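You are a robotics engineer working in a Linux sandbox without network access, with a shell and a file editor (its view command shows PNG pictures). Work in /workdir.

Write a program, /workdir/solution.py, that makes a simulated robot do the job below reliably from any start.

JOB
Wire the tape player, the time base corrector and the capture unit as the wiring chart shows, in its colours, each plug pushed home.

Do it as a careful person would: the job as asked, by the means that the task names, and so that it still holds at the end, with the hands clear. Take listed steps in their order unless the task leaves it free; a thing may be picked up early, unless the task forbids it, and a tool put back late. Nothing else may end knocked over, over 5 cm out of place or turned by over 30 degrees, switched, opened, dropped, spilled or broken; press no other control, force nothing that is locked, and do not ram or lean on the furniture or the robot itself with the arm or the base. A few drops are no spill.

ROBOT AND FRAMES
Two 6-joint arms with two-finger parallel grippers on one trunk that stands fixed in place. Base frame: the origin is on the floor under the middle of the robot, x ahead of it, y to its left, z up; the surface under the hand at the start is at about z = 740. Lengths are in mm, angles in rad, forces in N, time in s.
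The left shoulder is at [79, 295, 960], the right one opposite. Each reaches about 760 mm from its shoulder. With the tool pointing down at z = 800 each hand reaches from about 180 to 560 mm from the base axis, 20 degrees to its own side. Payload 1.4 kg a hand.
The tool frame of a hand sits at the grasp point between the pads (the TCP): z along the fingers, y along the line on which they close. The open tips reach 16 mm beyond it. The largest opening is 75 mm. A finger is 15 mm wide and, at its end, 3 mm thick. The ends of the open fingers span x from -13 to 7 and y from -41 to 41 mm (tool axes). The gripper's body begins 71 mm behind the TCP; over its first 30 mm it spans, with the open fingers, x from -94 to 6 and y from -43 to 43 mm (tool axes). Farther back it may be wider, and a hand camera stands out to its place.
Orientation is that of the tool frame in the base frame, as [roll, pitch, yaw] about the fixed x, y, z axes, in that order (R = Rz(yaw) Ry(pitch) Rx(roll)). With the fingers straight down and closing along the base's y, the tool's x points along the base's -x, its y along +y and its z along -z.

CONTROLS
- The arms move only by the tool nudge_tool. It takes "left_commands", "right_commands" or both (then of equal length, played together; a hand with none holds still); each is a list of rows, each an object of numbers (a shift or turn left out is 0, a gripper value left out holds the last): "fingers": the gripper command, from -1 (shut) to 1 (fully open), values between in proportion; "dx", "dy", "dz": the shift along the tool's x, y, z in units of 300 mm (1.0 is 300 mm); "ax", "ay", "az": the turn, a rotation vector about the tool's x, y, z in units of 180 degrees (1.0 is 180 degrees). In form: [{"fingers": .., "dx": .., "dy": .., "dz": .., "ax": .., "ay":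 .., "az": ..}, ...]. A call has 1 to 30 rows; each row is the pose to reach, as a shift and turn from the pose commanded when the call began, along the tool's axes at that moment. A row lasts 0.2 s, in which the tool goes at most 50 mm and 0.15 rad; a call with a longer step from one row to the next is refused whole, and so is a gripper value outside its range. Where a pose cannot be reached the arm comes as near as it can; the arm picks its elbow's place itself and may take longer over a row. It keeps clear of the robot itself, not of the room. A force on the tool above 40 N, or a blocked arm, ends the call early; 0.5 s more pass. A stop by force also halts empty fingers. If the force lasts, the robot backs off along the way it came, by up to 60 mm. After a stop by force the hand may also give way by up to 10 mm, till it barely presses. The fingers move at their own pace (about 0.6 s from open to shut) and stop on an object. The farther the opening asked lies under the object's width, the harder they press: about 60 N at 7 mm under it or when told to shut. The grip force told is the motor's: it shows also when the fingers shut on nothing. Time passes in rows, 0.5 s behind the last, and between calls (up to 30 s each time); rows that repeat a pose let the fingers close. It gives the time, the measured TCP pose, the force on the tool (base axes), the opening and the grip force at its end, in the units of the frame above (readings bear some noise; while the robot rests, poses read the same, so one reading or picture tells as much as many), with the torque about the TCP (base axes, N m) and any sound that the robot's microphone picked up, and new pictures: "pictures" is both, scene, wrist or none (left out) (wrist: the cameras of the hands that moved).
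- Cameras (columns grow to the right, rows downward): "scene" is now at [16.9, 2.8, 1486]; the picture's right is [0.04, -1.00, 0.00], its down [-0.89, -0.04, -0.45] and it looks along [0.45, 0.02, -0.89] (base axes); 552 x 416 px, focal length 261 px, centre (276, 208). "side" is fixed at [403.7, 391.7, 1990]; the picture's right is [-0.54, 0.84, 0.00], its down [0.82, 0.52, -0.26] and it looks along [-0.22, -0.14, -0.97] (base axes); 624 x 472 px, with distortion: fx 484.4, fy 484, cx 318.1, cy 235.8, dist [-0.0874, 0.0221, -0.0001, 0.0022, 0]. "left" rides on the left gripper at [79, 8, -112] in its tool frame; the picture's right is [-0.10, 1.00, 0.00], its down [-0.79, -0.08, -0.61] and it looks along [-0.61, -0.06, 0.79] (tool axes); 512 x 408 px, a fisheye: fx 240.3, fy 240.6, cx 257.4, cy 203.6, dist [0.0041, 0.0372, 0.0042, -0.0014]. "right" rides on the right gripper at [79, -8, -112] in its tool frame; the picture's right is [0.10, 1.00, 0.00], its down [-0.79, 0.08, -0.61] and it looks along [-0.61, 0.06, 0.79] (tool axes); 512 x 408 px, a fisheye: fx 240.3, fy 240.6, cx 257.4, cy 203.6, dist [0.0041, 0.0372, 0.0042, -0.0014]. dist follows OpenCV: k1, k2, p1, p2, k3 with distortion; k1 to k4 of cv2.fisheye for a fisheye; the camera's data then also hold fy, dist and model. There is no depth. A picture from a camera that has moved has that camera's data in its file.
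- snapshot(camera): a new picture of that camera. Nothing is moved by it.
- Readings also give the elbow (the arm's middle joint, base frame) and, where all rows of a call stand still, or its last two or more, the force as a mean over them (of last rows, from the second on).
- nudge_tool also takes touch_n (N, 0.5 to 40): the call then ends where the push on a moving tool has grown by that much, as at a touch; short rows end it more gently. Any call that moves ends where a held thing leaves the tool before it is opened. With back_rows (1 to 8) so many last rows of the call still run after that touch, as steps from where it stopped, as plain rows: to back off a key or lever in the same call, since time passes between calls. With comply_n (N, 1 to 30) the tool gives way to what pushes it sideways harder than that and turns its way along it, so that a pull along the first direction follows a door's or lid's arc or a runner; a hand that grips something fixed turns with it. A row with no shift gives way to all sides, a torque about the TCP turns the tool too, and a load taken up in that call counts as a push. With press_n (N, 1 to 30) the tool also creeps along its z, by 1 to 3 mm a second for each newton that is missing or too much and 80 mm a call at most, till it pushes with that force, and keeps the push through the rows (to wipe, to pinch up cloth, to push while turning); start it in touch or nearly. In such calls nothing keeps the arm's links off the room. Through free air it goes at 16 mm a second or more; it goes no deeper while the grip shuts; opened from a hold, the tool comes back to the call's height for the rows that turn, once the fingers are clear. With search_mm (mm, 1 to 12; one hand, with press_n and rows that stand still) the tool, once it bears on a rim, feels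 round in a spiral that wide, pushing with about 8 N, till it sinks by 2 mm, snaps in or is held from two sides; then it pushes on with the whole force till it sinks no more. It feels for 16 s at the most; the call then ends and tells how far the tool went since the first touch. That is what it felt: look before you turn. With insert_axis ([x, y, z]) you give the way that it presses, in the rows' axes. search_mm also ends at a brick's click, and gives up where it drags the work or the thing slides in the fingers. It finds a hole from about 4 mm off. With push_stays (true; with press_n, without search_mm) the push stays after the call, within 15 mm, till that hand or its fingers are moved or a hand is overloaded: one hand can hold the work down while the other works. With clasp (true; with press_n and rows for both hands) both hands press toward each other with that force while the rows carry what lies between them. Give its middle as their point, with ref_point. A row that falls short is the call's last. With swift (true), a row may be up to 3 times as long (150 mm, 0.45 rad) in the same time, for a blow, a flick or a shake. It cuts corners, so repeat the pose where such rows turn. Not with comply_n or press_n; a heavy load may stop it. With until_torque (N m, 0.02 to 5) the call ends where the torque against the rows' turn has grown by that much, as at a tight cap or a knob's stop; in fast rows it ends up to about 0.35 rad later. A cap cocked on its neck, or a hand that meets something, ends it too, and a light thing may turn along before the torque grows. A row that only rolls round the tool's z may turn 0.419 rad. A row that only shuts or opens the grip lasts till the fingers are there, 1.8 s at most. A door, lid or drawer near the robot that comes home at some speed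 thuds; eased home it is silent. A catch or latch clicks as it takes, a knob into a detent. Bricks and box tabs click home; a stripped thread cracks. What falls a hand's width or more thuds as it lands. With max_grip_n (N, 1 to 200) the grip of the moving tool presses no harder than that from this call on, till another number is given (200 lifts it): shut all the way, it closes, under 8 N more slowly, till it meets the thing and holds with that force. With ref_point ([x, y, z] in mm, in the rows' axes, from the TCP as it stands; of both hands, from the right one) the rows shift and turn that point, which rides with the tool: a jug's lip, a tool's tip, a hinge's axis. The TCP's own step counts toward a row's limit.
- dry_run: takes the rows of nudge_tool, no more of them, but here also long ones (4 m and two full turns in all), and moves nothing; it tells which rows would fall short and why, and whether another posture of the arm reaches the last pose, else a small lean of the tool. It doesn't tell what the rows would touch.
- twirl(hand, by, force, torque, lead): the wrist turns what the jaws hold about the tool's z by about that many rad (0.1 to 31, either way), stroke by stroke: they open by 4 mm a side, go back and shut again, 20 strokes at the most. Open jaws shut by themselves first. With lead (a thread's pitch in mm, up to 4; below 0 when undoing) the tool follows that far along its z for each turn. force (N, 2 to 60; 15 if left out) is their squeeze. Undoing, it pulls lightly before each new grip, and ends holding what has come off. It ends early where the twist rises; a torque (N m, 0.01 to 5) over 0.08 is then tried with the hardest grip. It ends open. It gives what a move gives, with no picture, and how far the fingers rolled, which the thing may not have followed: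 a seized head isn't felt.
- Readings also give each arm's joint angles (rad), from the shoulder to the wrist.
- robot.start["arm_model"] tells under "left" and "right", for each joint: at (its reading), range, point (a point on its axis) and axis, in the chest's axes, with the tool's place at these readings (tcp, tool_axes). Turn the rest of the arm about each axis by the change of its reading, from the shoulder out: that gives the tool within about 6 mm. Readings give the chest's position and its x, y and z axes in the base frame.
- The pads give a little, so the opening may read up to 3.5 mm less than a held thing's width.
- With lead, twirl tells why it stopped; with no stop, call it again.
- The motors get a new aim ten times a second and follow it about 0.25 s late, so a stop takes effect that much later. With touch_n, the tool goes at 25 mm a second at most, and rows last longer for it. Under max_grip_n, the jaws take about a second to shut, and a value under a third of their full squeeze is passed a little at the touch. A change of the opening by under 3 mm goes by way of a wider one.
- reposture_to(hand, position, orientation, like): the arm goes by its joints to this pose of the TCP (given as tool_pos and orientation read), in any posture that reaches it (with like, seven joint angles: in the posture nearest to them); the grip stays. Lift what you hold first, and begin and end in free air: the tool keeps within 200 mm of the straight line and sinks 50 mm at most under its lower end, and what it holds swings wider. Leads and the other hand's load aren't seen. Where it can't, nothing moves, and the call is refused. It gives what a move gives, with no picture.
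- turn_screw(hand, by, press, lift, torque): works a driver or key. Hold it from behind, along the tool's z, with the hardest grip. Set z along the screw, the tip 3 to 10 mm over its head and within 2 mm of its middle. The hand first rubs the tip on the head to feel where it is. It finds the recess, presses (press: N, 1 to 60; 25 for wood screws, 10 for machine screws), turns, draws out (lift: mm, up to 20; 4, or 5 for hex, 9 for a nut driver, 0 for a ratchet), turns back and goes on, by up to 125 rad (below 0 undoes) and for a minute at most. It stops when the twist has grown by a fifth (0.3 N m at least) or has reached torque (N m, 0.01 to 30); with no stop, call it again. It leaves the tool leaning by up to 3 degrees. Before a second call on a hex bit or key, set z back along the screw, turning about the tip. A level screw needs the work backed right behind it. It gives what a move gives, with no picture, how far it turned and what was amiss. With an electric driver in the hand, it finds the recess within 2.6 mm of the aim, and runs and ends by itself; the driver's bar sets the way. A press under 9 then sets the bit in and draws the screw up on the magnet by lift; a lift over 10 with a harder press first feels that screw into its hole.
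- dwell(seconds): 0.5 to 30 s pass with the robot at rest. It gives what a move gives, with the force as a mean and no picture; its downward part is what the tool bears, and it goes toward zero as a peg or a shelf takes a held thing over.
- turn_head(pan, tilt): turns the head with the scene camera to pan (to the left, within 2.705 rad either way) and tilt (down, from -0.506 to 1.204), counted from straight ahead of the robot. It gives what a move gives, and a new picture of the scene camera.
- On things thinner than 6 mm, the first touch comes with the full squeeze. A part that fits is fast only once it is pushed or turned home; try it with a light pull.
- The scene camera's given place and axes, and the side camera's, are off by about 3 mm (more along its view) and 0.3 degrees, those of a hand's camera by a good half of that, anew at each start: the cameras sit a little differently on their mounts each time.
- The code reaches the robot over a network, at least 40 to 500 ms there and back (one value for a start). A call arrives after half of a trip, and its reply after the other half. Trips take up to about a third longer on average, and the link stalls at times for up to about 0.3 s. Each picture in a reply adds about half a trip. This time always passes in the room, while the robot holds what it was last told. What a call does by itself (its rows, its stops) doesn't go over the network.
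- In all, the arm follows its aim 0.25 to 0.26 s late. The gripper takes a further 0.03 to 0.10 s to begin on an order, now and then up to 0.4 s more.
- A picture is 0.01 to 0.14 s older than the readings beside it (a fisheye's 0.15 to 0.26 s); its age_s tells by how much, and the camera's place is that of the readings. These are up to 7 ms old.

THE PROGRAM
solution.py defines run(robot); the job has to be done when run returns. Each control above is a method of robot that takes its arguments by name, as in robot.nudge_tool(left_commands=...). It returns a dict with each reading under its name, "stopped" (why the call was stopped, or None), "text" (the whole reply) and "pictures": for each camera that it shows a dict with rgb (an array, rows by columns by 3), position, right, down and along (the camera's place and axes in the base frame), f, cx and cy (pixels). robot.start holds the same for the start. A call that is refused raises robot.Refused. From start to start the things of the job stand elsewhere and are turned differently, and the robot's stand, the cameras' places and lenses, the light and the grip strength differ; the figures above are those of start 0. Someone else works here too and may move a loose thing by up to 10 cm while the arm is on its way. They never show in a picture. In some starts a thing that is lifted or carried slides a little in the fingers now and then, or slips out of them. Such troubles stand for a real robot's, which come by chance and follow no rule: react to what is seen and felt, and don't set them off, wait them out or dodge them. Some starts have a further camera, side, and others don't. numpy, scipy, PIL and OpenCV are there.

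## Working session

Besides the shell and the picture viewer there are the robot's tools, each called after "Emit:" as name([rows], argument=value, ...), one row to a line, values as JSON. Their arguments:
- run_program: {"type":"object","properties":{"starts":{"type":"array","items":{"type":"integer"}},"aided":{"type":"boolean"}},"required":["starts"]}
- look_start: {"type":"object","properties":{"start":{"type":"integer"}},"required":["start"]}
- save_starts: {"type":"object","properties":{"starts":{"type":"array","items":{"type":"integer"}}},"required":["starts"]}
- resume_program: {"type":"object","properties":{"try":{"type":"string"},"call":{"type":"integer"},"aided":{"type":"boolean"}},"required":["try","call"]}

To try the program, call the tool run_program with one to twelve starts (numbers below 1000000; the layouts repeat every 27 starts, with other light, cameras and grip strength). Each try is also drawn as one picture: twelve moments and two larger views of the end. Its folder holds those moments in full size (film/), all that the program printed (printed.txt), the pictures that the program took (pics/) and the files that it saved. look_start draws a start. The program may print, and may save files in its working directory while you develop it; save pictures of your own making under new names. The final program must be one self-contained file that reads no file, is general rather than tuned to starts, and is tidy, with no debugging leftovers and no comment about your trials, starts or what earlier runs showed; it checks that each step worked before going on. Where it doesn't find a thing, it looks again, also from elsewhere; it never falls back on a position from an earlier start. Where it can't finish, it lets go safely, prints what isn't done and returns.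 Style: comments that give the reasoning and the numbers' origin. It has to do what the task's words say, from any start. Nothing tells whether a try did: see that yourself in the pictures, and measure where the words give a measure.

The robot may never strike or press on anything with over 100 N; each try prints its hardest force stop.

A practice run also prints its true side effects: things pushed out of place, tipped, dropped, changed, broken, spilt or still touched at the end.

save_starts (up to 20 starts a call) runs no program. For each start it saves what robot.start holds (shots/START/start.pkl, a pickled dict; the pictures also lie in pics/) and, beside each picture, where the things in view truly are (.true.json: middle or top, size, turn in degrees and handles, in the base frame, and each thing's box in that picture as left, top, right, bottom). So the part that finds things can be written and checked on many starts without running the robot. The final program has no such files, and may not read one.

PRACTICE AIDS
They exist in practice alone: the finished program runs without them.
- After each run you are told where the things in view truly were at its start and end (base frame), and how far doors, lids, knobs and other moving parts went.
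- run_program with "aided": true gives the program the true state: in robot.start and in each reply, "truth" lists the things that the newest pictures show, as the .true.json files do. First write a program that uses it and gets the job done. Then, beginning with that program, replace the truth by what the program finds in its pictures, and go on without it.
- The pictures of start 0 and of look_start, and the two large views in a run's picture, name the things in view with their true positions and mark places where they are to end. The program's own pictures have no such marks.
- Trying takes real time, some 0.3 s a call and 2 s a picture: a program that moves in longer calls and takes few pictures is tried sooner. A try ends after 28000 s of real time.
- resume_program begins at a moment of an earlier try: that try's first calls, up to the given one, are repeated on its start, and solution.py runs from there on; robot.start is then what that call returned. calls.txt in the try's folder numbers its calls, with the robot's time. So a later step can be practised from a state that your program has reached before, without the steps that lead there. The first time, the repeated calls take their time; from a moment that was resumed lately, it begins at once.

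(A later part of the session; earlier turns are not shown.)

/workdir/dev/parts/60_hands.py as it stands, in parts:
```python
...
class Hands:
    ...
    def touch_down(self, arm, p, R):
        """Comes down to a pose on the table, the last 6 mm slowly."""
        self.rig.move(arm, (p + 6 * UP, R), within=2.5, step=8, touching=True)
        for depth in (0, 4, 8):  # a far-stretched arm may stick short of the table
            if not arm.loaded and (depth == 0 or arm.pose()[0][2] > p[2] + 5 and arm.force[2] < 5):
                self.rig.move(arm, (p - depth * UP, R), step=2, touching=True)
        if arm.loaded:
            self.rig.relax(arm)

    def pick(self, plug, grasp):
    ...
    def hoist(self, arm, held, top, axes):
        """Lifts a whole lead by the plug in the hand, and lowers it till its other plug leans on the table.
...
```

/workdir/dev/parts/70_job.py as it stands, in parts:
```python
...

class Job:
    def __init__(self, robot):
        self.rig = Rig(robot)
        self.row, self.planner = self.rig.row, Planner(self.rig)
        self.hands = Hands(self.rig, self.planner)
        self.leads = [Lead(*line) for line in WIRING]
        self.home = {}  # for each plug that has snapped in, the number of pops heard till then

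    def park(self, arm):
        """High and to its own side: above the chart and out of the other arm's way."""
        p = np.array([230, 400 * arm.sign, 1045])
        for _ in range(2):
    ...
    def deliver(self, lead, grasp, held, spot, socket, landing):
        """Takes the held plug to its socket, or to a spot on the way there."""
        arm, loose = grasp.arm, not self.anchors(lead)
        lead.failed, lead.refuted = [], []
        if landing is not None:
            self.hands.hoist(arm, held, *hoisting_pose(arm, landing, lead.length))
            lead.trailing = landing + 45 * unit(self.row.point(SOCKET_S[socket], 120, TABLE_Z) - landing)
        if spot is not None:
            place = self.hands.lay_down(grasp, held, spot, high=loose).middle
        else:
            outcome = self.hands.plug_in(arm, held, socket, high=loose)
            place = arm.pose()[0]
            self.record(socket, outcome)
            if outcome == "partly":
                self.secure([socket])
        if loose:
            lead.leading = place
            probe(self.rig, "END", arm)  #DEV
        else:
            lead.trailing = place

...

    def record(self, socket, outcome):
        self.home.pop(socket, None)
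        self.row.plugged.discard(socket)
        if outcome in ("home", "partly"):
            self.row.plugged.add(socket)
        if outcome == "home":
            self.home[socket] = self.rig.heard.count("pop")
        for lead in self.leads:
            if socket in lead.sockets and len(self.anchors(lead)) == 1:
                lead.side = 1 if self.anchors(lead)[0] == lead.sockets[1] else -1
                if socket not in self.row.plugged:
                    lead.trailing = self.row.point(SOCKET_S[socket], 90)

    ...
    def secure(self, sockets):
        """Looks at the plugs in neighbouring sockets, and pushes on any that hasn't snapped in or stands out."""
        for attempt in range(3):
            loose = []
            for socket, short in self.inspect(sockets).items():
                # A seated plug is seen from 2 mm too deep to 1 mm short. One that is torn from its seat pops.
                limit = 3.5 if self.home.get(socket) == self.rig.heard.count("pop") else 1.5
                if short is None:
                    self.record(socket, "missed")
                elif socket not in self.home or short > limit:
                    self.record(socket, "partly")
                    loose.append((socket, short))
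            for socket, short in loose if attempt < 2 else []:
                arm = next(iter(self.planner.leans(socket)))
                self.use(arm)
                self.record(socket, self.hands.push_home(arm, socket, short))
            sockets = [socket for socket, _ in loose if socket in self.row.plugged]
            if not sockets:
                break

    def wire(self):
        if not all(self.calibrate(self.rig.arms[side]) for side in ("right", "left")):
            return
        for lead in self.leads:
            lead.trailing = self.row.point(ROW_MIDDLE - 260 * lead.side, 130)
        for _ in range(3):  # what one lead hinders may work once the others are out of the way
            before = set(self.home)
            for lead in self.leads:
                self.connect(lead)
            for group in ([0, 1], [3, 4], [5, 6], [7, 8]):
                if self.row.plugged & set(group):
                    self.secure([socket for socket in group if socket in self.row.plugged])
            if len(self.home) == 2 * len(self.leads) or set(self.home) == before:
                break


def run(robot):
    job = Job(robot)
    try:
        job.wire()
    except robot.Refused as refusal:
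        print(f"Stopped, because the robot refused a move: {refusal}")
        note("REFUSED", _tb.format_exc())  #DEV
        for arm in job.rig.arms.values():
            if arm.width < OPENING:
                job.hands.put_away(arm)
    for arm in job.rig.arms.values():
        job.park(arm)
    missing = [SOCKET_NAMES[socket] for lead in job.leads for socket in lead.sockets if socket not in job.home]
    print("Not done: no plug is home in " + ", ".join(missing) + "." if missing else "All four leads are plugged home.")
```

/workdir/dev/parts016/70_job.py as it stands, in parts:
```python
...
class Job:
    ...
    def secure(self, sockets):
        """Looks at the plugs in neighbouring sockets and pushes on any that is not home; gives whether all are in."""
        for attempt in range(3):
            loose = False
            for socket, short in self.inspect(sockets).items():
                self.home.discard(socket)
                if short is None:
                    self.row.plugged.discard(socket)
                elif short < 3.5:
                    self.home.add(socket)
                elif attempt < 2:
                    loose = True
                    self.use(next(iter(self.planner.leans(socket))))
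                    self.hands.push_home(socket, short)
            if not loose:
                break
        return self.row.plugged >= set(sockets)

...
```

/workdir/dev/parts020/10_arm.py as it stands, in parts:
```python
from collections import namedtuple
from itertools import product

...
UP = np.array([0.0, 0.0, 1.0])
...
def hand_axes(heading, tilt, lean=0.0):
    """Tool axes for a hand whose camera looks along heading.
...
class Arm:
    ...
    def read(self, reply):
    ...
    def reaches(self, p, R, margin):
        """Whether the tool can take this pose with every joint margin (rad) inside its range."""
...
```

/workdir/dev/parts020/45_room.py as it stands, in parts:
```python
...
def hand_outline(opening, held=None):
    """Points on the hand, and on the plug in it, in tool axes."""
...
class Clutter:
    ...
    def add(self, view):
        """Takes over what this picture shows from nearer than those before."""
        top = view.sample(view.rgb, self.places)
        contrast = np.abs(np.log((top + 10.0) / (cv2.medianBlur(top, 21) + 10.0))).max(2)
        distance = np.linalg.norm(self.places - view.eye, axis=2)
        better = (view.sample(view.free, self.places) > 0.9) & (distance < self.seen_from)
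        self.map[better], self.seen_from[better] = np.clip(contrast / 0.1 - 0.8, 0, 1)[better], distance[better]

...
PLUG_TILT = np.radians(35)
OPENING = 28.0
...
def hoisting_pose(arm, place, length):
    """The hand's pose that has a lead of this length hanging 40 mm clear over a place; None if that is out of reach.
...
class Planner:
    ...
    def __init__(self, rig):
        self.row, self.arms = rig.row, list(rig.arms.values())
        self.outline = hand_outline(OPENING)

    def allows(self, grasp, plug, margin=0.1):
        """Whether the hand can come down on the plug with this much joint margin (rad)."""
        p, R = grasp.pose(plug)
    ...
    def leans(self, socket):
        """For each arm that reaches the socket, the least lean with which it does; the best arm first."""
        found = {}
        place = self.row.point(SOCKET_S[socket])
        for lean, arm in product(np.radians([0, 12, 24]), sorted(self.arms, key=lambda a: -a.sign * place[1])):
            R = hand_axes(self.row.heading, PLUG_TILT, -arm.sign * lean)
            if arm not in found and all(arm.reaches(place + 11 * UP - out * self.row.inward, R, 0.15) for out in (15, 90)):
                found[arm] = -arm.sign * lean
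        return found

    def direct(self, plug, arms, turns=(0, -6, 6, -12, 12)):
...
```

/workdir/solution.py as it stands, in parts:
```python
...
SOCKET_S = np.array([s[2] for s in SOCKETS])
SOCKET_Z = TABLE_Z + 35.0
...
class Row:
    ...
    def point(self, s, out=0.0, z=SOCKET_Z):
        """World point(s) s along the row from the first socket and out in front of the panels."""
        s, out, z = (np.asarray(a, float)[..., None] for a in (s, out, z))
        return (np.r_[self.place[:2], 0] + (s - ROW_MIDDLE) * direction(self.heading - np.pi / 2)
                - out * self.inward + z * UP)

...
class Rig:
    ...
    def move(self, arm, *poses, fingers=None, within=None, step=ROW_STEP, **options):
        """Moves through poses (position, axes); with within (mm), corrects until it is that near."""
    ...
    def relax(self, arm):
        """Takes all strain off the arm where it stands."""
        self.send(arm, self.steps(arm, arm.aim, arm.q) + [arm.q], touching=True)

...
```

```bash
cd /workdir/dev; for n in 0 1 4 6 8 10; do ./t.sh 021_start$n 1100; done; grep -h INSPECT /workdir/runs/02[01]_*/notes.txt | awk '{print $(NF-1)}' | grep -v None | python -c "
import sys,numpy as np
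a=np.sort([float(l) for l in sys.stdin]); print(len(a),np.percentile(a,[0,5,25,50,75,90]).round(1),a[a>-0.2].round(1))"
```

```text
021_start0 FAULTS dangle 2 drop 1 carry
[10] 5y s74,97 h99 q0.84 L^ (0,15,0)@12>283,6,h-64 |5y ok |3y ok
[126] 4y s666,83 h-71 q0.85 R^ FAULT drop [365.3  -46.99 94 THUD@148 lost
[160] 4y s359,26 h1 q0.86 R (0,35,10)@12r-2>281,53,h66
[200] 4y s257,146 h62 q0.92 R x-11 partly PUSHED 4 1.22 home |6y ok
[309] 1r s418,100 h72 q0.82 R^ (0,35,0)@12>305,228,h66 gone
[319] 1r s418,100 h72 q0.82 R^ (0,35,0)@12>305,228,h66 gone
[329] 1r s437,150 h-108 q0.91 R^ (25,-8,0)@12>285,-272,h-64 FAULT dangle BODY@347
[399] 1r s587,149 h-83 q0.92 L home FAULT forced HAUL 1 left to 8 None POP@475 BODY@476 home |1r ok
[554] 7w s-42,177 h107 q0.95 L^ x-18 partly PUSHED 7 9.86 home |0w ok
021_start1 FAULTS dangle 3 drop 0 top
[10] 5y s38,54 h112 q0.88 L^ (-25,15,0)@12>380,-26,h-65 FAULT drop [ 432.31  285.34  THUD, THUD@26 |5y^ ok |3y ok
[123] 4y s624,162 h-119 q0.88 R^ (0,15,0)@12>380,-125,h65 |4y ok |6y ok
[231] 1r s627,83 h-44 q0.86 R^ (0,35,0)@12>430,175,h65 |1r ok |8r ok
[358] 7w s141,154 h94 q0.86 L^ (-25,35,0)@12>430,-100,h0 FAULT dangle
[403] 7w s365,175 h-1 q0.87 R home FAULT forced HAUL 7 right to 0 <white [40 POP@473 |0w ok |7w ok
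021_start4 FAULTS dangle 2 drop 0 top
[8] 5y s5,59 h102 q0.85 L^ FAULT drop [ 453.06  277.26  THUD@27 lost
[48] 5y s-12,40 h88 q0.92 L^ (0,15,-10)@12>450,-0,h-65 |5y ok |3y ok |4y^ ok
[211] 6y s482,160 h-63 q0.90 R x-9 partly PUSHED 6 1.49 home
[276] 1r s628,-25 h-111 q0.90 R^ (12,15,0)@12>430,24,h35 failed
[290] 1r s611,22 h-122 q0.91 R^ (12,15,0)@12>430,24,h35 FAULT dangle
[336] 1r s242,122 h12 q0.91 L home FAULT real HAUL 1 left to 8 <red [ 404. POP@410 |8r ok |1r ok
[523] 7w s7,165 h94 q0.91 L^ (-12,35,0)@12>430,-101,h-0 |7w ok |0w ok
021_start6 FAULTS dangle 0 drop 1 carry
[10] 5y s90,94 h104 q0.86 L^ (-12,15,0)@12>449,26,h-65 FAULT dangle
[49] 5y s318,113 h-119 q0.86 L home FAULT forced HAUL 5 left to 5 None POP@111 home
[146] 3y s152,178 h154 q0.82 L (180,15,0)@12>404,201,h65 |3y ok
[208] 4y s647,135 h-98 q0.88 R^ FAULT drop [444.63 -44.65 95 THUD@231 lost
[243] 4y s354,43 h15 q0.88 R (25,35,0)@-12>430,-98,h65 w3 w2 |4y ok |6y ok
[351] 1r s471,86 h-105 q0.92 R^ (12,15,0)@12>380,75,h35
[397] 1r s260,149 h75 q0.91 L (180,15,0)@12>405,275,h65 |1r ok |8r ok
[511] 7w s63,192 h84 q0.93 L^ (0,35,0)@12>379,-200,h-65 |7w ok |0w ok
021_start8 FAULTS dangle 0 drop 2 secon
[14] 5y s25,60 h100 q0.88 L^ (-25,15,0)@12>279,-125,h-65 FAULT dangle BODY@39
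[71] 5y s309,160 h-53 q0.89 L home FAULT real HAUL 5 right to 5 None POP@137 home |3y ok |4y^ ok |6y ok
[300] 1r s608,35 h-122 q0.86 R^ (0,15,0)@12>327,126,h65 |1r ok
[379] 8r s564,161 h-52 q0.93 R FAULT drop [ 320.08 -376.65  THUD@396 lost |8r ok
[449] 7w s-43,209 h93 q0.94 L^ (-12,15,0)@12>303,-149,h-65 |7w ok |0w ok
021_start10 FAULTS dangle 3 drop 2 top |5y^ ok |3y ok
[90] 4y s604,124 h-102 q0.88 R^ (0,15,0)@12>331,-50,h65 |4y ok |6y ok
[208] 1r s555,71 h-118 q0.93 R^ (25,15,0)@12>356,73,h35 FAULT drop [ 348.15 -271.23  THUD@225
[241] 1r s564,42 h-71 q0.80 R^ (0,35,10)@12>357,223,h65 gone
[252] 1r s564,41 h-71 q0.80 R^ (0,35,10)@12>357,223,h65 gone
[268] 1r s555,59 h93 q0.84 R^ (0,35,0)@12>357,223,h65 w0 failed
[293] 1r s558,77 h-72 q0.87 R^ (0,35,0)@12>357,223,h65 gone
[304] 1r s558,77 h-71 q0.88 R^ (0,35,0)@12>357,223,h65 gone
[315] 1r s561,22 h-80 q0.83 R^ (0,35,18)@12>357,223,h65 gone
[326] 1r s561,21 h-80 q0.81 R^ (0,35,18)@-12>357,248,h65 w5 w5
[364] 1r s43,150 h-144 q0.90 L (180,-8,0)@12>358,323,h65 |1r ok
[435] 8r s489,133 h-83 q0.93 R (0,15,0)@12>355,-252,h-65 |8r ok
[495] 7w s31,170 h80 q0.91 L^ FAULT dangle BODY@524 home FAULT forced HAUL 7 left to 7 None POP@578 x-25 partly PUSHED 7 1.45 home |0w ok
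237 [-3.1 -2.  -1.7 -1.5 -1.2 -0.8] [-0.1 -0.1  0.   0.2  0.2  0.4  0.6  0.9  1.2  1.3  1.4  1.5  1.5  2.8
  3.1  9.3  9.9 10.3]
```

```bash
cd /workdir/dev; python - <<'E'
def sub(f,a,b,n=1):
    p='parts/'+f; s=open(p).read(); assert s.count(a)==n,(f,a,s.count(a)); open(p,'w').write(s.replace(a,b))
sub('10_arm.py','''from collections import namedtuple
''','''"""Wires the tape player, the time base corrector and the capture unit with four leads.

The arms are soft and read their pose wrongly by some degrees, so everything is done relative
to the row of sockets, against which each hand-camera picture recalibrates its arm. Each lead
is found on the table, lifted free of the others and drawn out; then each of its plugs is rubbed
into its socket and pushed until it snaps. At the end all plugs are measured in a picture.

Lengths are in mm, angles in rad and forces in N.
"""
from collections import namedtuple
''')
# unload before closing
sub('60_hands.py','''                self.rig.move(arm, (p - depth * UP, R), step=2, touching=True)
        if arm.loaded:
            self.rig.relax(arm)
''','''                self.rig.move(arm, (p - depth * UP, R), step=2, touching=True)
        self.rig.relax(arm)  # the fingertips are to slide over the table, not to press on it
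''')
# leans cached
sub('45_room.py','''        self.outline = hand_outline(OPENING)

''','''        self.outline = hand_outline(OPENING)
        self.known_leans = {}  # kept, so that a plan still holds when the calibration has changed a little

''')
sub('45_room.py','''        found = {}
        place = self.row.point(SOCKET_S[socket])
        for lean, arm in product(np.radians([0, 12, 24]), sorted(self.arms, key=lambda a: -a.sign * place[1])):
            R = hand_axes(self.row.heading, PLUG_TILT, -arm.sign * lean)
            if arm not in found and all(arm.reaches(place + 11 * UP - out * self.row.inward, R, 0.15) for out in (15, 90)):
                found[arm] = -arm.sign * lean
        return found
''','''        found = self.known_leans.setdefault(socket, {})
        if not found:
            places = self.row.point(SOCKET_S[socket], np.array([15, 90]), SOCKET_Z + 11)
            for lean, arm in product(np.radians([0, 12, 24]), sorted(self.arms, key=lambda a: -a.sign * places[0, 1])):
                R = hand_axes(self.row.heading, PLUG_TILT, -arm.sign * lean)
                if arm not in found and all(arm.reaches(place, R, 0.15) for place in places):
                    found[arm] = -arm.sign * lean
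        return found
''')
sub('70_job.py','''        if landing is not None:
            self.hands.hoist(arm, held, *hoisting_pose(arm, landing, lead.length))
''','''        top = None if landing is None else hoisting_pose(arm, landing, lead.length)
        if top:
            self.hands.hoist(arm, held, *top)
''')
# one seating limit
sub('70_job.py','''        self.home = {}  # for each plug that has snapped in, the number of pops heard till then''','''        self.home = set()  # the sockets whose plug has snapped in''')
sub('70_job.py','''        self.home.pop(socket, None)
''','''        self.home.discard(socket)
''')
sub('70_job.py','''            self.home[socket] = self.rig.heard.count("pop")
''','''            self.home.add(socket)
''')
sub('70_job.py','''                # A seated plug is seen from 2 mm too deep to 1 mm short. One that is torn from its seat pops.
                limit = 3.5 if self.home.get(socket) == self.rig.heard.count("pop") else 1.5
''','')
sub('70_job.py','''elif socket not in self.home or short > limit:''','''elif socket not in self.home or short > 0.6:  # a seated plug is seen 1.5 mm too deep, give or take 0.6''')
sub('70_job.py','''set(self.home) == before''','''self.home == before''')
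sub('70_job.py','''    except robot.Refused as refusal:
        print(f"Stopped, because the robot refused a move: {refusal}")
''','''    except Exception as error:  # such as a refused move; whatever it is, no plug may stay in the fingers
        print(f"Stopped early: {error!r}")
''')
sub('70_job.py','''    def record(self, socket, outcome):
''','''    def record(self, socket, outcome):
        """Notes whether a socket's plug is "home", "partly" in, or not there."""
''')
sub('70_job.py','''    def wire(self):
''','''    def wire(self):
        """Connects all leads, checks all plugs, and repeats that while it still helps."""
''')
sub('70_job.py','''class Job:
''','''class Job:
    """Keeps track of the leads and decides what to do next."""

''')
E
python build.py --final; python - <<'E'
import ast,re
src=open('/workdir/solution.py').read(); t=ast.parse(src)
names=[n.name for n in ast.walk(t) if isinstance(n,(ast.FunctionDef,ast.ClassDef))]
names+=[x.id for n in ast.walk(t) if isinstance(n,ast.Assign) for tt in n.targets for x in ast.walk(tt) if isinstance(x,ast.Name)]
names+=[x.attr for n in ast.walk(t) if isinstance(n,ast.Assign) for tt in n.targets for x in ast.walk(tt) if isinstance(x,ast.Attribute)]
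print('used once:',sorted({n for n in names if len(re.findall(r'\b'+n+r'\b',src))<2}))
# locals assigned but never read
for f in ast.walk(t):
    if isinstance(f,ast.FunctionDef):
        st={x.id for x in ast.walk(f) if isinstance(x,ast.Name) and isinstance(x.ctx,ast.Store)}|{a.arg for a in f.args.args}; ld={x.id for x in ast.walk(f) if isinstance(x,ast.Name) and isinstance(x.ctx,ast.Load)}
        if st-ld-{'_','self'}: print(f.name,st-ld-{'_','self'})
print(len(src.splitlines()),max(map(len,src.splitlines())),sum(len(l)>120 for l in src.splitlines()))
print([l for l in src.splitlines() if re.search(r'note\(|probe\(|_LOG|_tb|open\(|truth|\btrial\b.*#|#.*\b(start|run|trial)s?\b',l)])
E
python build.py --lib; timeout 500 python h2.py 0 8
```

```text
used once: []
plan_for {'s'}
1764 130 15
["    for x in (370, 410, 450, 495, 545, 600):  # trial distances, a tenth apart: the ring's size must fit", '            scale = max(2.0 * noise.min(), 40 * 0.4 ** k)  # tighten slowly, so that a poor start recovers', '            # A slanting ray runs some way along the axis while it is inside the cylinder.', '        top = top + 55 * (axes @ held.axis) * [1, 1, 0]  # the cable runs on for some 55 mm before it hangs straight']
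0 [438.  45.] y94:lH r0.0>307,h-64(0s) y131:lH r0.0(0s) y93:rH r0.0(0s) y134:rH r0.0(0s) r110:rH r0.0>282,h66(1s) r152:rH r0.0>282,h66(1s) w175:lH r0.0(0s) w217:lH r0.0(0s)
8 [ 433. -101.] y58:lH r0.0>292,h-65(0s) y98:lH r0.0>192,h-65(0s) y129:rH r0.0(0s) y166:rH r0.0(0s) r33:rH r0.0>42,h65(0s) r45:rH r0.0>42,h65(0s) w165:lH r1.3>417,h-65(0s) w207:lH r0.0>317,h-65(1s)
```

```bash
cd /workdir; ls; ls dev dev/parts; wc -l solution.py; grep -n "s, out, _" -r dev/parts; awk 'length>120 {print FILENAME": "FNR": "length}' dev/parts/*.py
```

```text
dev
pics
runs
shots
solution.py
start0
dev:
a1.py
a10.py
a11.py
a2.py
a3.py
a4.py
a5.py
a6.py
a7.py
a8.py
a9.py
b.sh
ba0.pkl
ba0.py
ba1.pkl
ba1.py
ba2.pkl
ba2.py
base0.py
build.py
c1.py
devlog.py
em.py
em2.py
ex.py
g1.py
g2.py
h1.py
h2.py
ie.py
ins.pkl
ins.py
k1.py
k2.py
lag.py
lib0.py
p1.py
p2.pkl
p2.py
parts
parts016
parts017
parts019
parts020
pg.py
picks016.pkl
r1.py
r2.py
r3.py
r4.py
rows.pkl
rows27.pkl
s.sh
sc.py
sheet.py
sol.py
sq.sh
t.sh
t1.py
t2.py
t3.py
u.py
v
vis0.py
vw.py
x1.py
x2.py
x3.py
x4.py
x5.py
x6.py
x7.py
x8.py
xbase.py
xfault.py
xgrab.py

dev/parts:
10_arm.py
20_view.py
30_row.py
40_plug.py
45_room.py
50_rig.py
60_hands.py
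70_job.py
1764 solution.py
dev/parts/60_hands.py:167:            s, out, _ = self.row.local(p)
dev/parts/70_job.py:132:        s, out, _ = self.row.local(plug.middle)
dev/parts/45_room.py:38:    s, out, _ = row.local(points)
dev/parts/40_plug.py: 82: 154
dev/parts/40_plug.py: 114: 123
dev/parts/40_plug.py: 140: 122
dev/parts/40_plug.py: 142: 123
dev/parts/40_plug.py: 179: 127
dev/parts/45_room.py: 182: 130
dev/parts/50_rig.py: 46: 125
dev/parts/60_hands.py: 86: 127
dev/parts/60_hands.py: 95: 121
dev/parts/60_hands.py: 101: 121
dev/parts/60_hands.py: 113: 121
dev/parts/60_hands.py: 169: 129
dev/parts/60_hands.py: 345: 125
dev/parts/70_job.py: 143: 122
dev/parts/70_job.py: 157: 123
dev/parts/70_job.py: 205: 195
dev/parts/70_job.py: 216: 124
dev/parts/70_job.py: 225: 130
dev/parts/70_job.py: 267: 121
dev/parts/70_job.py: 281: 173
```

```bash
cd /workdir; sed -n 1,420p solution.py
```

```text
"""Wires the tape player, the time base corrector and the capture unit with four leads.

The arms are soft and read their pose wrongly by some degrees, so everything is done relative
to the row of sockets, against which each hand-camera picture recalibrates its arm. Each lead
is found on the table, lifted free of the others and drawn out; then each of its plugs is rubbed
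into its socket and pushed until it snaps. At the end all plugs are measured in a picture.

Lengths are in mm, angles in rad and forces in N.
"""
from collections import namedtuple
from itertools import product

import cv2
import numpy as np
from scipy.spatial.transform import Rotation
from scipy.special import expit

UP = np.array([0.0, 0.0, 1.0])
TABLE_Z = 740.0
SIDES = {"left": 1, "right": -1}


# ---------------------------------------------------------------- small geometry

def rot(vector):
    return cv2.Rodrigues(np.asarray(vector, float))[0]


def rotvec(matrix):
    return Rotation.from_matrix(matrix).as_rotvec()


def unit(v):
    return v / (np.linalg.norm(v, axis=-1, keepdims=True) + 1e-12)


def wrap(angle):
    return (angle + np.pi) % (2 * np.pi) - np.pi


def direction(heading, pitch=0.0):
    """Unit vector(s) with this compass heading, rising by pitch."""
    heading, pitch = np.broadcast_arrays(heading, pitch)
    return np.stack([np.cos(heading) * np.cos(pitch), np.sin(heading) * np.cos(pitch), np.sin(pitch)], -1)


def heading_of(v):
    return float(np.arctan2(v[1], v[0]))


def hand_axes(heading, tilt, lean=0.0):
    """Tool axes for a hand whose camera looks along heading.

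    tilt swings the fingertips forward from straight down; lean then rolls the
    hand about the heading (positive: the wrist goes to the right).
    """
    c, s = np.cos(tilt), np.sin(tilt)
    return rot([0, 0, heading]) @ rot([lean, 0, 0]) @ np.array([[-c, 0, s], [0, 1, 0], [-s, 0, -c]])


def stance_of(axes):
    """The inverse of hand_axes()."""
    heading, lean, pitch = Rotation.from_matrix(axes * [-1, 1, -1]).as_euler("ZXY")
    return np.array([heading, -pitch, lean])


# ---------------------------------------------------------------- one arm

JOINTS = [0, 1, 3, 4, 5, 6]  # the third of the seven listed joints is fixed
# How far a joint trails its command (friction), and how far its link trails the
# motor (gear play), both measured on this type of arm.
FRICTION = np.radians([0.32, 1.25, 0.88, 1.1, 0.95, 0.72])
STIFFNESS = np.array([80.0, 80, 80, 10, 10, 10])  # N m/rad, measured by pressing on a panel
STRETCHED = 0.7  # under this angle the elbow is nearly straight, and small errors grow large
PLAY = np.radians([0.19, 0.08, 0.02, 0.03, 0.16, 0.08])
# What the calibration learns of an arm, and the usual size of each: encoder
# offsets, a part of them that drifts with the posture, shift and tilt of the
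# arm's base, and shift of the camera on its mount.
OFFSET, DRIFT, SHIFT, TILT, MOUNT = slice(0, 6), slice(6, 12), slice(12, 15), slice(15, 18), slice(18, 21)
ARM_SPREAD = np.r_[0.02, 0.008, 0.008, 0.05, 0.03, 0.045, [0.002] * 6, [15] * 3, [0.012] * 3, [1.5] * 3]


class Arm:
    """Kinematics of one arm: as its motors read it, and as it really stands."""

    def __init__(self, start, side):
        model = start["arm_model"][side]
        chest, origin = np.array(start["chest axes"]).T, np.array(start["chest position"])
        self.side, self.sign = side, SIDES[side]
        self.zero = np.array(model["at"])[JOINTS]
        self.limits = np.array(model["range"])[JOINTS]
        self.limits[2, 0] = STRETCHED - 0.25
        self.points = np.array(model["point"])[JOINTS] @ chest.T + origin
        self.axes = unit(np.array(model["axis"])[JOINTS] @ chest.T)
        self.tcp = chest @ model["tcp"] + origin
        self.tool = Rotation.from_matrix(chest @ np.array(model["tool_axes"]).T).as_matrix()
        self.base = self.points[0]
        self.cal = np.zeros(len(ARM_SPREAD))
        self.lag = FRICTION.copy()
        self.sense = np.zeros(6)  # which way each joint went last
        self.travel = 0.0  # joint travel since the last calibration picture
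        self.q = self.zero.copy()
        self.read(start)
        self.aim = self.q.copy()  # the joint angles last commanded

    def read(self, reply):
        side = self.side
        self.read_p = np.array(reply[side + "_tool_pos"])
        self.read_R = Rotation.from_euler("xyz", reply[side + "_orientation"]).as_matrix()
        # The tool's pose is given more finely than the joint angles.
        q, _ = self.ik(self.read_p, self.read_R, np.array(reply[side + "_joint angles"])[JOINTS], margin=-0.1)
        self.travel += np.abs(q - self.q).max()
        self.q = q
        self.force = np.array(reply[side + "_contact_force"])
        self.width = reply[side + "_gripper_width"]

    @property
    def loaded(self):
        """Whether the hand bears on something; in free air the force reads under 6 N."""
        return np.linalg.norm(self.force) > 9

    def chain(self, q):
        """Tool position and axes, and each joint's axis and point, at joint angles q."""
        R, t = np.eye(3), np.zeros(3)
        axes, points = np.empty((6, 3)), np.empty((6, 3))
        for j in range(6):
            axes[j], points[j] = R @ self.axes[j], R @ self.points[j] + t
            R = R @ rot(self.axes[j] * (q[j] - self.zero[j]))
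            t = points[j] - R @ self.points[j]
        return R @ self.tcp + t, R @ self.tool, axes, points

    def ik(self, p, R, q, margin=0.0, shift=0.0):
        """Damped least squares within the joint limits; gives the angles and the miss in mm."""
        low, high = self.limits[:, 0] + margin + shift, self.limits[:, 1] - margin + shift
        reach = 200.0  # mm that count as much as a radian
        for _ in range(40):
            at, axes_at, axes, points = self.chain(q)
            error = np.r_[(p - at) / reach, cv2.Rodrigues(R @ axes_at.T)[0].ravel()]
            jac = np.vstack([np.cross(axes, at - points).T / reach, axes.T])
            step = np.linalg.solve(jac.T @ jac + 1e-3 * np.eye(6), jac.T @ error)
            last, q = q, np.clip(q + step * min(1.0, 0.4 / (np.abs(step).max() + 1e-12)), low, high)
            if np.abs(q - last).max() < 5e-5:
                break
        return q, reach * float(np.linalg.norm(error))

    def bias(self):
        return self.cal[OFFSET] + self.cal[DRIFT] - PLAY * self.sense

    def real_chain(self, q):
        p, R, axes, points = self.chain(q + self.bias())
        tilt, foot = rot(self.cal[TILT]), self.base + self.cal[SHIFT]
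        return foot + tilt @ (p - self.base), tilt @ R, axes @ tilt.T, foot + (points - self.base) @ tilt.T

    def pose(self, q=None):
        """Where the tool really is, by the calibration."""
        return self.real_chain(self.q if q is None else q)[:2]

    def solve(self, p, R, q=None, margin=0.04):
        """Motor angles that really put the tool at this pose, and the miss in mm."""
        tilt, bias = rot(self.cal[TILT]), self.bias()
        p = self.base + tilt.T @ (p - self.base - self.cal[SHIFT])
        q, miss = self.ik(p, tilt.T @ R, (self.q if q is None else q) + bias, margin, bias)
        return q - bias, miss

    def reaches(self, p, R, margin):
        """Whether the tool can take this pose with every joint margin (rad) inside its range."""
        bearing = heading_of(p - self.base)
        twist = wrap(stance_of(R)[0] - bearing)
        if abs(twist) > self.limits[5, 1] + 0.6:
            return False
        seed = np.array([-self.sign * bearing, 0.5, 2.0, 0.7, 1.57, self.sign * np.clip(twist, -2, 2)])
        q, miss = self.solve(p, R, seed, margin)
        return miss < 1 and q[2] > STRETCHED + margin

    def sensitivity(self, point, q=None):
        """Turn (3 rows) and shift (3 rows) of a point on the hand per calibration value."""
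        _, R, axes, points = self.real_chain(self.q if q is None else q)
        jac = np.zeros((6, len(self.cal)))
        jac[:, OFFSET] = jac[:, DRIFT] = np.vstack([axes.T, np.cross(axes, point - points).T])
        jac[3:, SHIFT] = np.eye(3)
        jac[:, TILT] = np.vstack([np.eye(3), np.cross(np.eye(3), point - points[0]).T])
        jac[3:, MOUNT] = R
        return jac


# ---------------------------------------------------------------- a hand camera's picture

class View:
    """A fisheye picture with the camera's calibrated pose."""

    def __init__(self, picture, arm):
        self.rgb, self.arm, self.width = picture["rgb"], arm, arm.width
        self.focal = np.array([picture["f"], picture.get("fy", picture["f"])])
        self.centre = np.array([picture["cx"], picture["cy"]])
        self.dist = picture["dist"]
        axes = Rotation.from_matrix(np.array([picture[k] for k in ("right", "down", "along")]).T).as_matrix()
        self.axes_in_tool = arm.read_R.T @ axes
        self.place_in_tool = arm.read_R.T @ (picture["position"] - arm.read_p)
        self.place()
        self.free = self.outside_hand()
        self.smooth = np.dstack([cv2.GaussianBlur(self.rgb.astype(np.float32), (0, 0), 0.6), self.free])

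    def place(self):
        """Takes the camera's pose from the arm, which must not have moved since the picture."""
        self.tcp, self.tool = self.arm.pose()
        self.R = self.tool @ self.axes_in_tool
        self.eye = self.tcp + self.tool @ (self.place_in_tool + self.arm.cal[MOUNT])

    def project(self, local):
        r = np.hypot(local[..., 0], local[..., 1]) + 1e-9
        angle = np.arctan2(r, local[..., 2])
        k, a2 = self.dist, angle * angle
        radius = angle * (1 + a2 * (k[0] + a2 * (k[1] + a2 * (k[2] + a2 * k[3]))))
        return self.centre + self.focal * local[..., :2] * (radius / r)[..., None]

    def pixels(self, points):
        return self.project((np.asarray(points, float) - self.eye) @ self.R)

    def rays(self, pixels):
        xy = (np.asarray(pixels, float) - self.centre) / self.focal
        radius = np.linalg.norm(xy, axis=-1, keepdims=True) + 1e-9
        angle, k = radius, self.dist
        for _ in range(12):
            a2 = angle * angle
            angle = radius / (1 + a2 * (k[0] + a2 * (k[1] + a2 * (k[2] + a2 * k[3]))))
        return np.concatenate([xy / radius * np.sin(angle), np.cos(angle)], -1) @ self.R.T

    def at_height(self, pixels, z):
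        rays = self.rays(pixels)
        return self.eye + rays * (z - self.eye[2]) / np.minimum(rays[..., 2:], -1e-3)

    def sample(self, image, points):
        """Values of a picture-sized image at a two-dimensional array of world points."""
        uv = self.pixels(points).astype(np.float32)
        return cv2.remap(image, uv[..., 0], uv[..., 1], cv2.INTER_LINEAR)

    def outside_hand(self):
        """1 where the picture shows the room: inside the lens's circle and beside the gripper."""
        free = np.zeros(self.rgb.shape[:2], np.uint8)
        cv2.circle(free, tuple(int(c) for c in self.centre), int(1.12 * self.focal[0]), 1, -1)
        w = self.width / 2
        # Outlines (y, z) on the fingers' back plane, x = 5, with 2 mm to spare.
        finger = [(w - 1, 23), (w + 6, 23), (w + 8, -5), (w + 18, -28), (w + 28, -50), (w + 28, -75),
                  (0, -75), (0, -57), (0.45 * w - 2, -57), (0.7 * w - 2, -15)]
        body = [(0, -66), (46, -66), (46, -90), (26, -95), (26, -125), (0, -125)]
        for outline in (finger, body):
            for sign in (-1, 1):
                points = np.array([(5, sign * y, z) for y, z in outline]) @ self.tool.T + self.tcp
                cv2.fillPoly(free, [self.pixels(points).round().astype(np.int32)], 0)
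        return free.astype(np.float32)

    def patch(self, plug, margin):
        """The pixels on a plug and within margin (mm) of it: rays, colours and a model of the ground; or None."""
        mask = np.zeros(self.rgb.shape[:2], np.uint8)
        ring = np.linspace(0, 2 * np.pi, 12, endpoint=False)[:, None]
        side = unit(np.cross(plug.axis, UP))
        ring = np.cos(ring) * side + np.sin(ring) * np.cross(plug.axis, side)
        for _, a, b, radius in plug.parts()[1:]:
            ends = plug.at(np.array([max(a - margin, BOOT_END - 1), b + margin]))
            outline = self.pixels((ends[:, None] + ring * (radius + margin)).reshape(-1, 3))
            cv2.fillConvexPoly(mask, cv2.convexHull(outline.round().astype(np.int32)), 1)
        rows, cols = np.nonzero(mask * self.free)
        if len(rows) < 60:
            return None
        pixels = np.c_[cols, rows]
        rgb = self.rgb[rows, cols].astype(float)
        rgb /= np.median(rgb) + 10
        rgb -= 0.6 * rgb.mean(1, keepdims=True)  # shadows change the brightness more than the hue
        ground = np.c_[np.ones(len(rows)), (pixels - pixels.mean(0)) / 50].T
        return self, self.rays(pixels), rgb, ground


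# ---------------------------------------------------------------- the row of units

# The three units are screwed down side by side with their fronts in one plane.
# Each socket from left to right: name, ring colour, distance from the first
# (mm), the width of its label (mm) and its unit. All measured in hand-camera pictures.
SOCKETS = [
    ("player L OUT", "white", 0.0, 28, 0),
    ("player R OUT", "red", 50.7, 29, 0),
    ("player TIMECODE", "grey", 104.6, 49, 0),
    ("player VIDEO OUT", "yellow", 161.5, 50, 0),
    ("corrector VIDEO OUT", "yellow", 258.1, 50, 1),
    ("corrector VIDEO IN", "yellow", 329.9, 42, 1),
    ("capture VIDEO IN", "yellow", 425.3, 42, 2),
    ("capture L IN", "white", 487.9, 19.5, 2),
    ("capture R IN", "red", 538.5, 20, 2),
]
SOCKET_S = np.array([s[2] for s in SOCKETS])
SOCKET_Z = TABLE_Z + 35.0
LABEL_RISE = 20.8
ROW_MIDDLE = 270.0
# Each unit: from and to along the row, height of its top over the table, colours of panel and print.
UNITS = [(-37, 198, 92, (115, 103, 88), (45, 40, 35)),
         (221, 367, 76, (36, 44, 66), (125, 120, 115)),
         (390, 576, 82, (36, 34, 32), (125, 120, 115))]
UNIT_DEPTH = 125
RING_RGB = {"white": (160, 150, 140), "red": (100, 40, 35), "grey": (68, 63, 61), "yellow": (122, 96, 42)}


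def mark_picture(socket, label, step, blur):
    """What a socket's ring (or its label, blurred to a bar) looks like from straight ahead."""
    _, colour, _, width, box = SOCKETS[socket]
    half = (width / 2 + 3, 7) if label else (14, 14)
    fine = step / 4
    s, z = np.meshgrid(*[np.arange(-4 * round(h / step), 4 * round(h / step) + 1) * fine for h in half])
    picture = np.zeros(s.shape + (3,), np.float32) + np.float32(UNITS[box][3])
    if label:
        picture[(np.abs(s) < width / 2) & (np.abs(z) < 4.4)] = UNITS[box][4]
    else:
        for radius, rgb in ((12.6, (30, 28, 26)), (11.3, RING_RGB[colour]), (8, (108, 100, 95)), (3.5, (35, 33, 31))):
            picture[np.hypot(s, z) < radius] = rgb
    return np.ascontiguousarray(cv2.GaussianBlur(picture, (0, 0), blur / fine)[::4, ::4])


def best_match(image, template):
    """Score and sub-pixel offset from the image's middle of the best match; score 0 at the border."""
    scores = cv2.matchTemplate(image, template, cv2.TM_CCOEFF_NORMED)
    _, score, _, (col, row) = cv2.minMaxLoc(scores)
    if not (0 < col < scores.shape[1] - 1 and 0 < row < scores.shape[0] - 1):
        return 0.0, np.zeros(2)
    peak = [at + 0.5 * (a - c) / (a - 2 * b + c - 1e-9)
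            for at, (a, b, c) in ((col, scores[row, col - 1:col + 2]), (row, scores[row - 1:row + 2, col]))]
    return score, np.array(peak) - (np.array(scores.shape[::-1]) - 1) / 2


def search_rings(view):
    """Finds the row with no knowledge of its place: {socket: pixel}, empty if it isn't seen."""
    found, step = [], 1.5
    y, z = np.meshgrid(np.arange(480, -481, -step), np.arange(90, -91, -step) + SOCKET_Z)
    for x in (370, 410, 450, 495, 545, 600):  # trial distances, a tenth apart: the ring's size must fit
        plane = np.stack([np.full_like(y, x), y, z], -1)
        flat = view.sample(view.rgb, plane).astype(np.float32)
        for socket in (0, 1, 2, 3, 4, 6, 7, 8):  # each pairing of ring and panel colour
            template = mark_picture(socket, False, step, 1.5)
            scores = cv2.matchTemplate(flat, template, cv2.TM_CCOEFF_NORMED)
            half = template.shape[0] // 2
            for r, c in zip(*np.nonzero((scores > 0.62) & (scores == cv2.dilate(scores, np.ones((9, 9)))))):
                found.append((scores[r, c], SOCKETS[socket][1], view.pixels(plane[r + half, c + half])))
    rings = []
    for _, colour, pixel in sorted(found, key=lambda f: -f[0]):
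        if len(rings) < 20 and all(np.linalg.norm(pixel - other) > 5 for _, other in rings):
            rings.append((colour, pixel))
    if len(rings) < 5:
        return {}
    pixels = np.array([pixel for _, pixel in rings])
    places = view.at_height(pixels, SOCKET_Z)
    fits = np.array([[c == s[1] or {c, s[1]} == {"white", "grey"} for c, _ in rings] for s in SOCKETS])
    # Any two rings, taken for two sockets, predict all the others.
    best, best_gaps = 0.0, None
    pairs = np.argwhere(fits)
    for i, a in pairs:
        for j, b in pairs[pairs[:, 0] > i + 1]:
            along = (places[b] - places[a]) / (SOCKET_S[j] - SOCKET_S[i])
            if 0.7 < -along[1] < 1.4 and abs(along[0]) < 0.7:
                expected = view.pixels(places[a] + np.outer(SOCKET_S - SOCKET_S[i], along))
                gaps = np.linalg.norm(expected[:, None] - pixels, axis=2) + 99 * ~fits
                score = np.exp(-(gaps.min(1) / 6) ** 2).sum()
                if score > best:
                    best, best_gaps = score, gaps
    if best < 4.2:
        return {}
    return {i: pixels[gaps.argmin()] for i, gaps in enumerate(best_gaps) if gaps.min() < 8}


class Row:
    """The place of the row and the calibration of both arms, in one Kalman filter.

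    The rings and labels are landmarks of known spacing, so every picture of them
    tells where the hand really is. Working in the row's frame makes the arms'
    reading errors of several degrees drop out.
    """

    def __init__(self, arms):
        self.arms = list(arms)
        self.place = np.array([480.0, 0.0, 0.0])  # x, y of the middle, and heading into the panels
        self.cov = np.diag(np.r_[150, 150, 0.3, np.tile(ARM_SPREAD, 2)] ** 2)
        self.plugged = set()
        for arm in self.arms:
            # The fingertips are known to be read within some millimetres in the working area.
            q, _ = arm.solve(np.array([380, 150 * arm.sign, 820]), hand_axes(0, 0.4))
            jac = np.zeros((3, len(self.cov)))
            jac[:, self.columns(arm)] = arm.sensitivity(arm.pose(q)[0], q)[3:]
            gain = self.cov @ jac.T @ np.linalg.inv(jac @ self.cov @ jac.T + 5.0 ** 2 * np.eye(3))
            self.cov -= gain @ jac @ self.cov

    def columns(self, arm):
        return 3 + len(arm.cal) * self.arms.index(arm) + np.arange(len(arm.cal))

    @property
    def heading(self):
        return self.place[2]

    @property
    def inward(self):
        return direction(self.heading)

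    def point(self, s, out=0.0, z=SOCKET_Z):
        """World point(s) s along the row from the first socket and out in front of the panels."""
        s, out, z = (np.asarray(a, float)[..., None] for a in (s, out, z))
        return (np.r_[self.place[:2], 0] + (s - ROW_MIDDLE) * direction(self.heading - np.pi / 2)
                - out * self.inward + z * UP)

    def local(self, points):
        """The inverse of point(): s, out and z."""
        d = np.asarray(points) - np.r_[self.place[:2], 0]
        return d @ direction(self.heading - np.pi / 2) + ROW_MIDDLE, -d @ self.inward, d[..., 2]

    def jacobian(self, view, marks):
        """Predicted pixels of marks (s, z), and their derivative by the filter's state."""
        points = self.point(marks[:, 0], 0, marks[:, 1])
        pixels = view.pixels(points)
        by_point = np.stack([view.pixels(points + 0.1 * e) - pixels for e in np.eye(3)], -1) / 0.1
        moves = np.zeros((len(marks), 3, len(self.cov)))
        moves[:, 0, 0] = moves[:, 1, 1] = 1
        moves[:, :, 2] = np.cross(UP, points - self.point(ROW_MIDDLE))
        camera = view.arm.sensitivity(view.eye)
        turned = np.cross(camera[:3].T[None], (points - view.eye)[:, None]).transpose(0, 2, 1)
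        moves[:, :, self.columns(view.arm)] = -camera[3:] - turned
        return pixels, (by_point @ moves).reshape(-1, len(self.cov))
```

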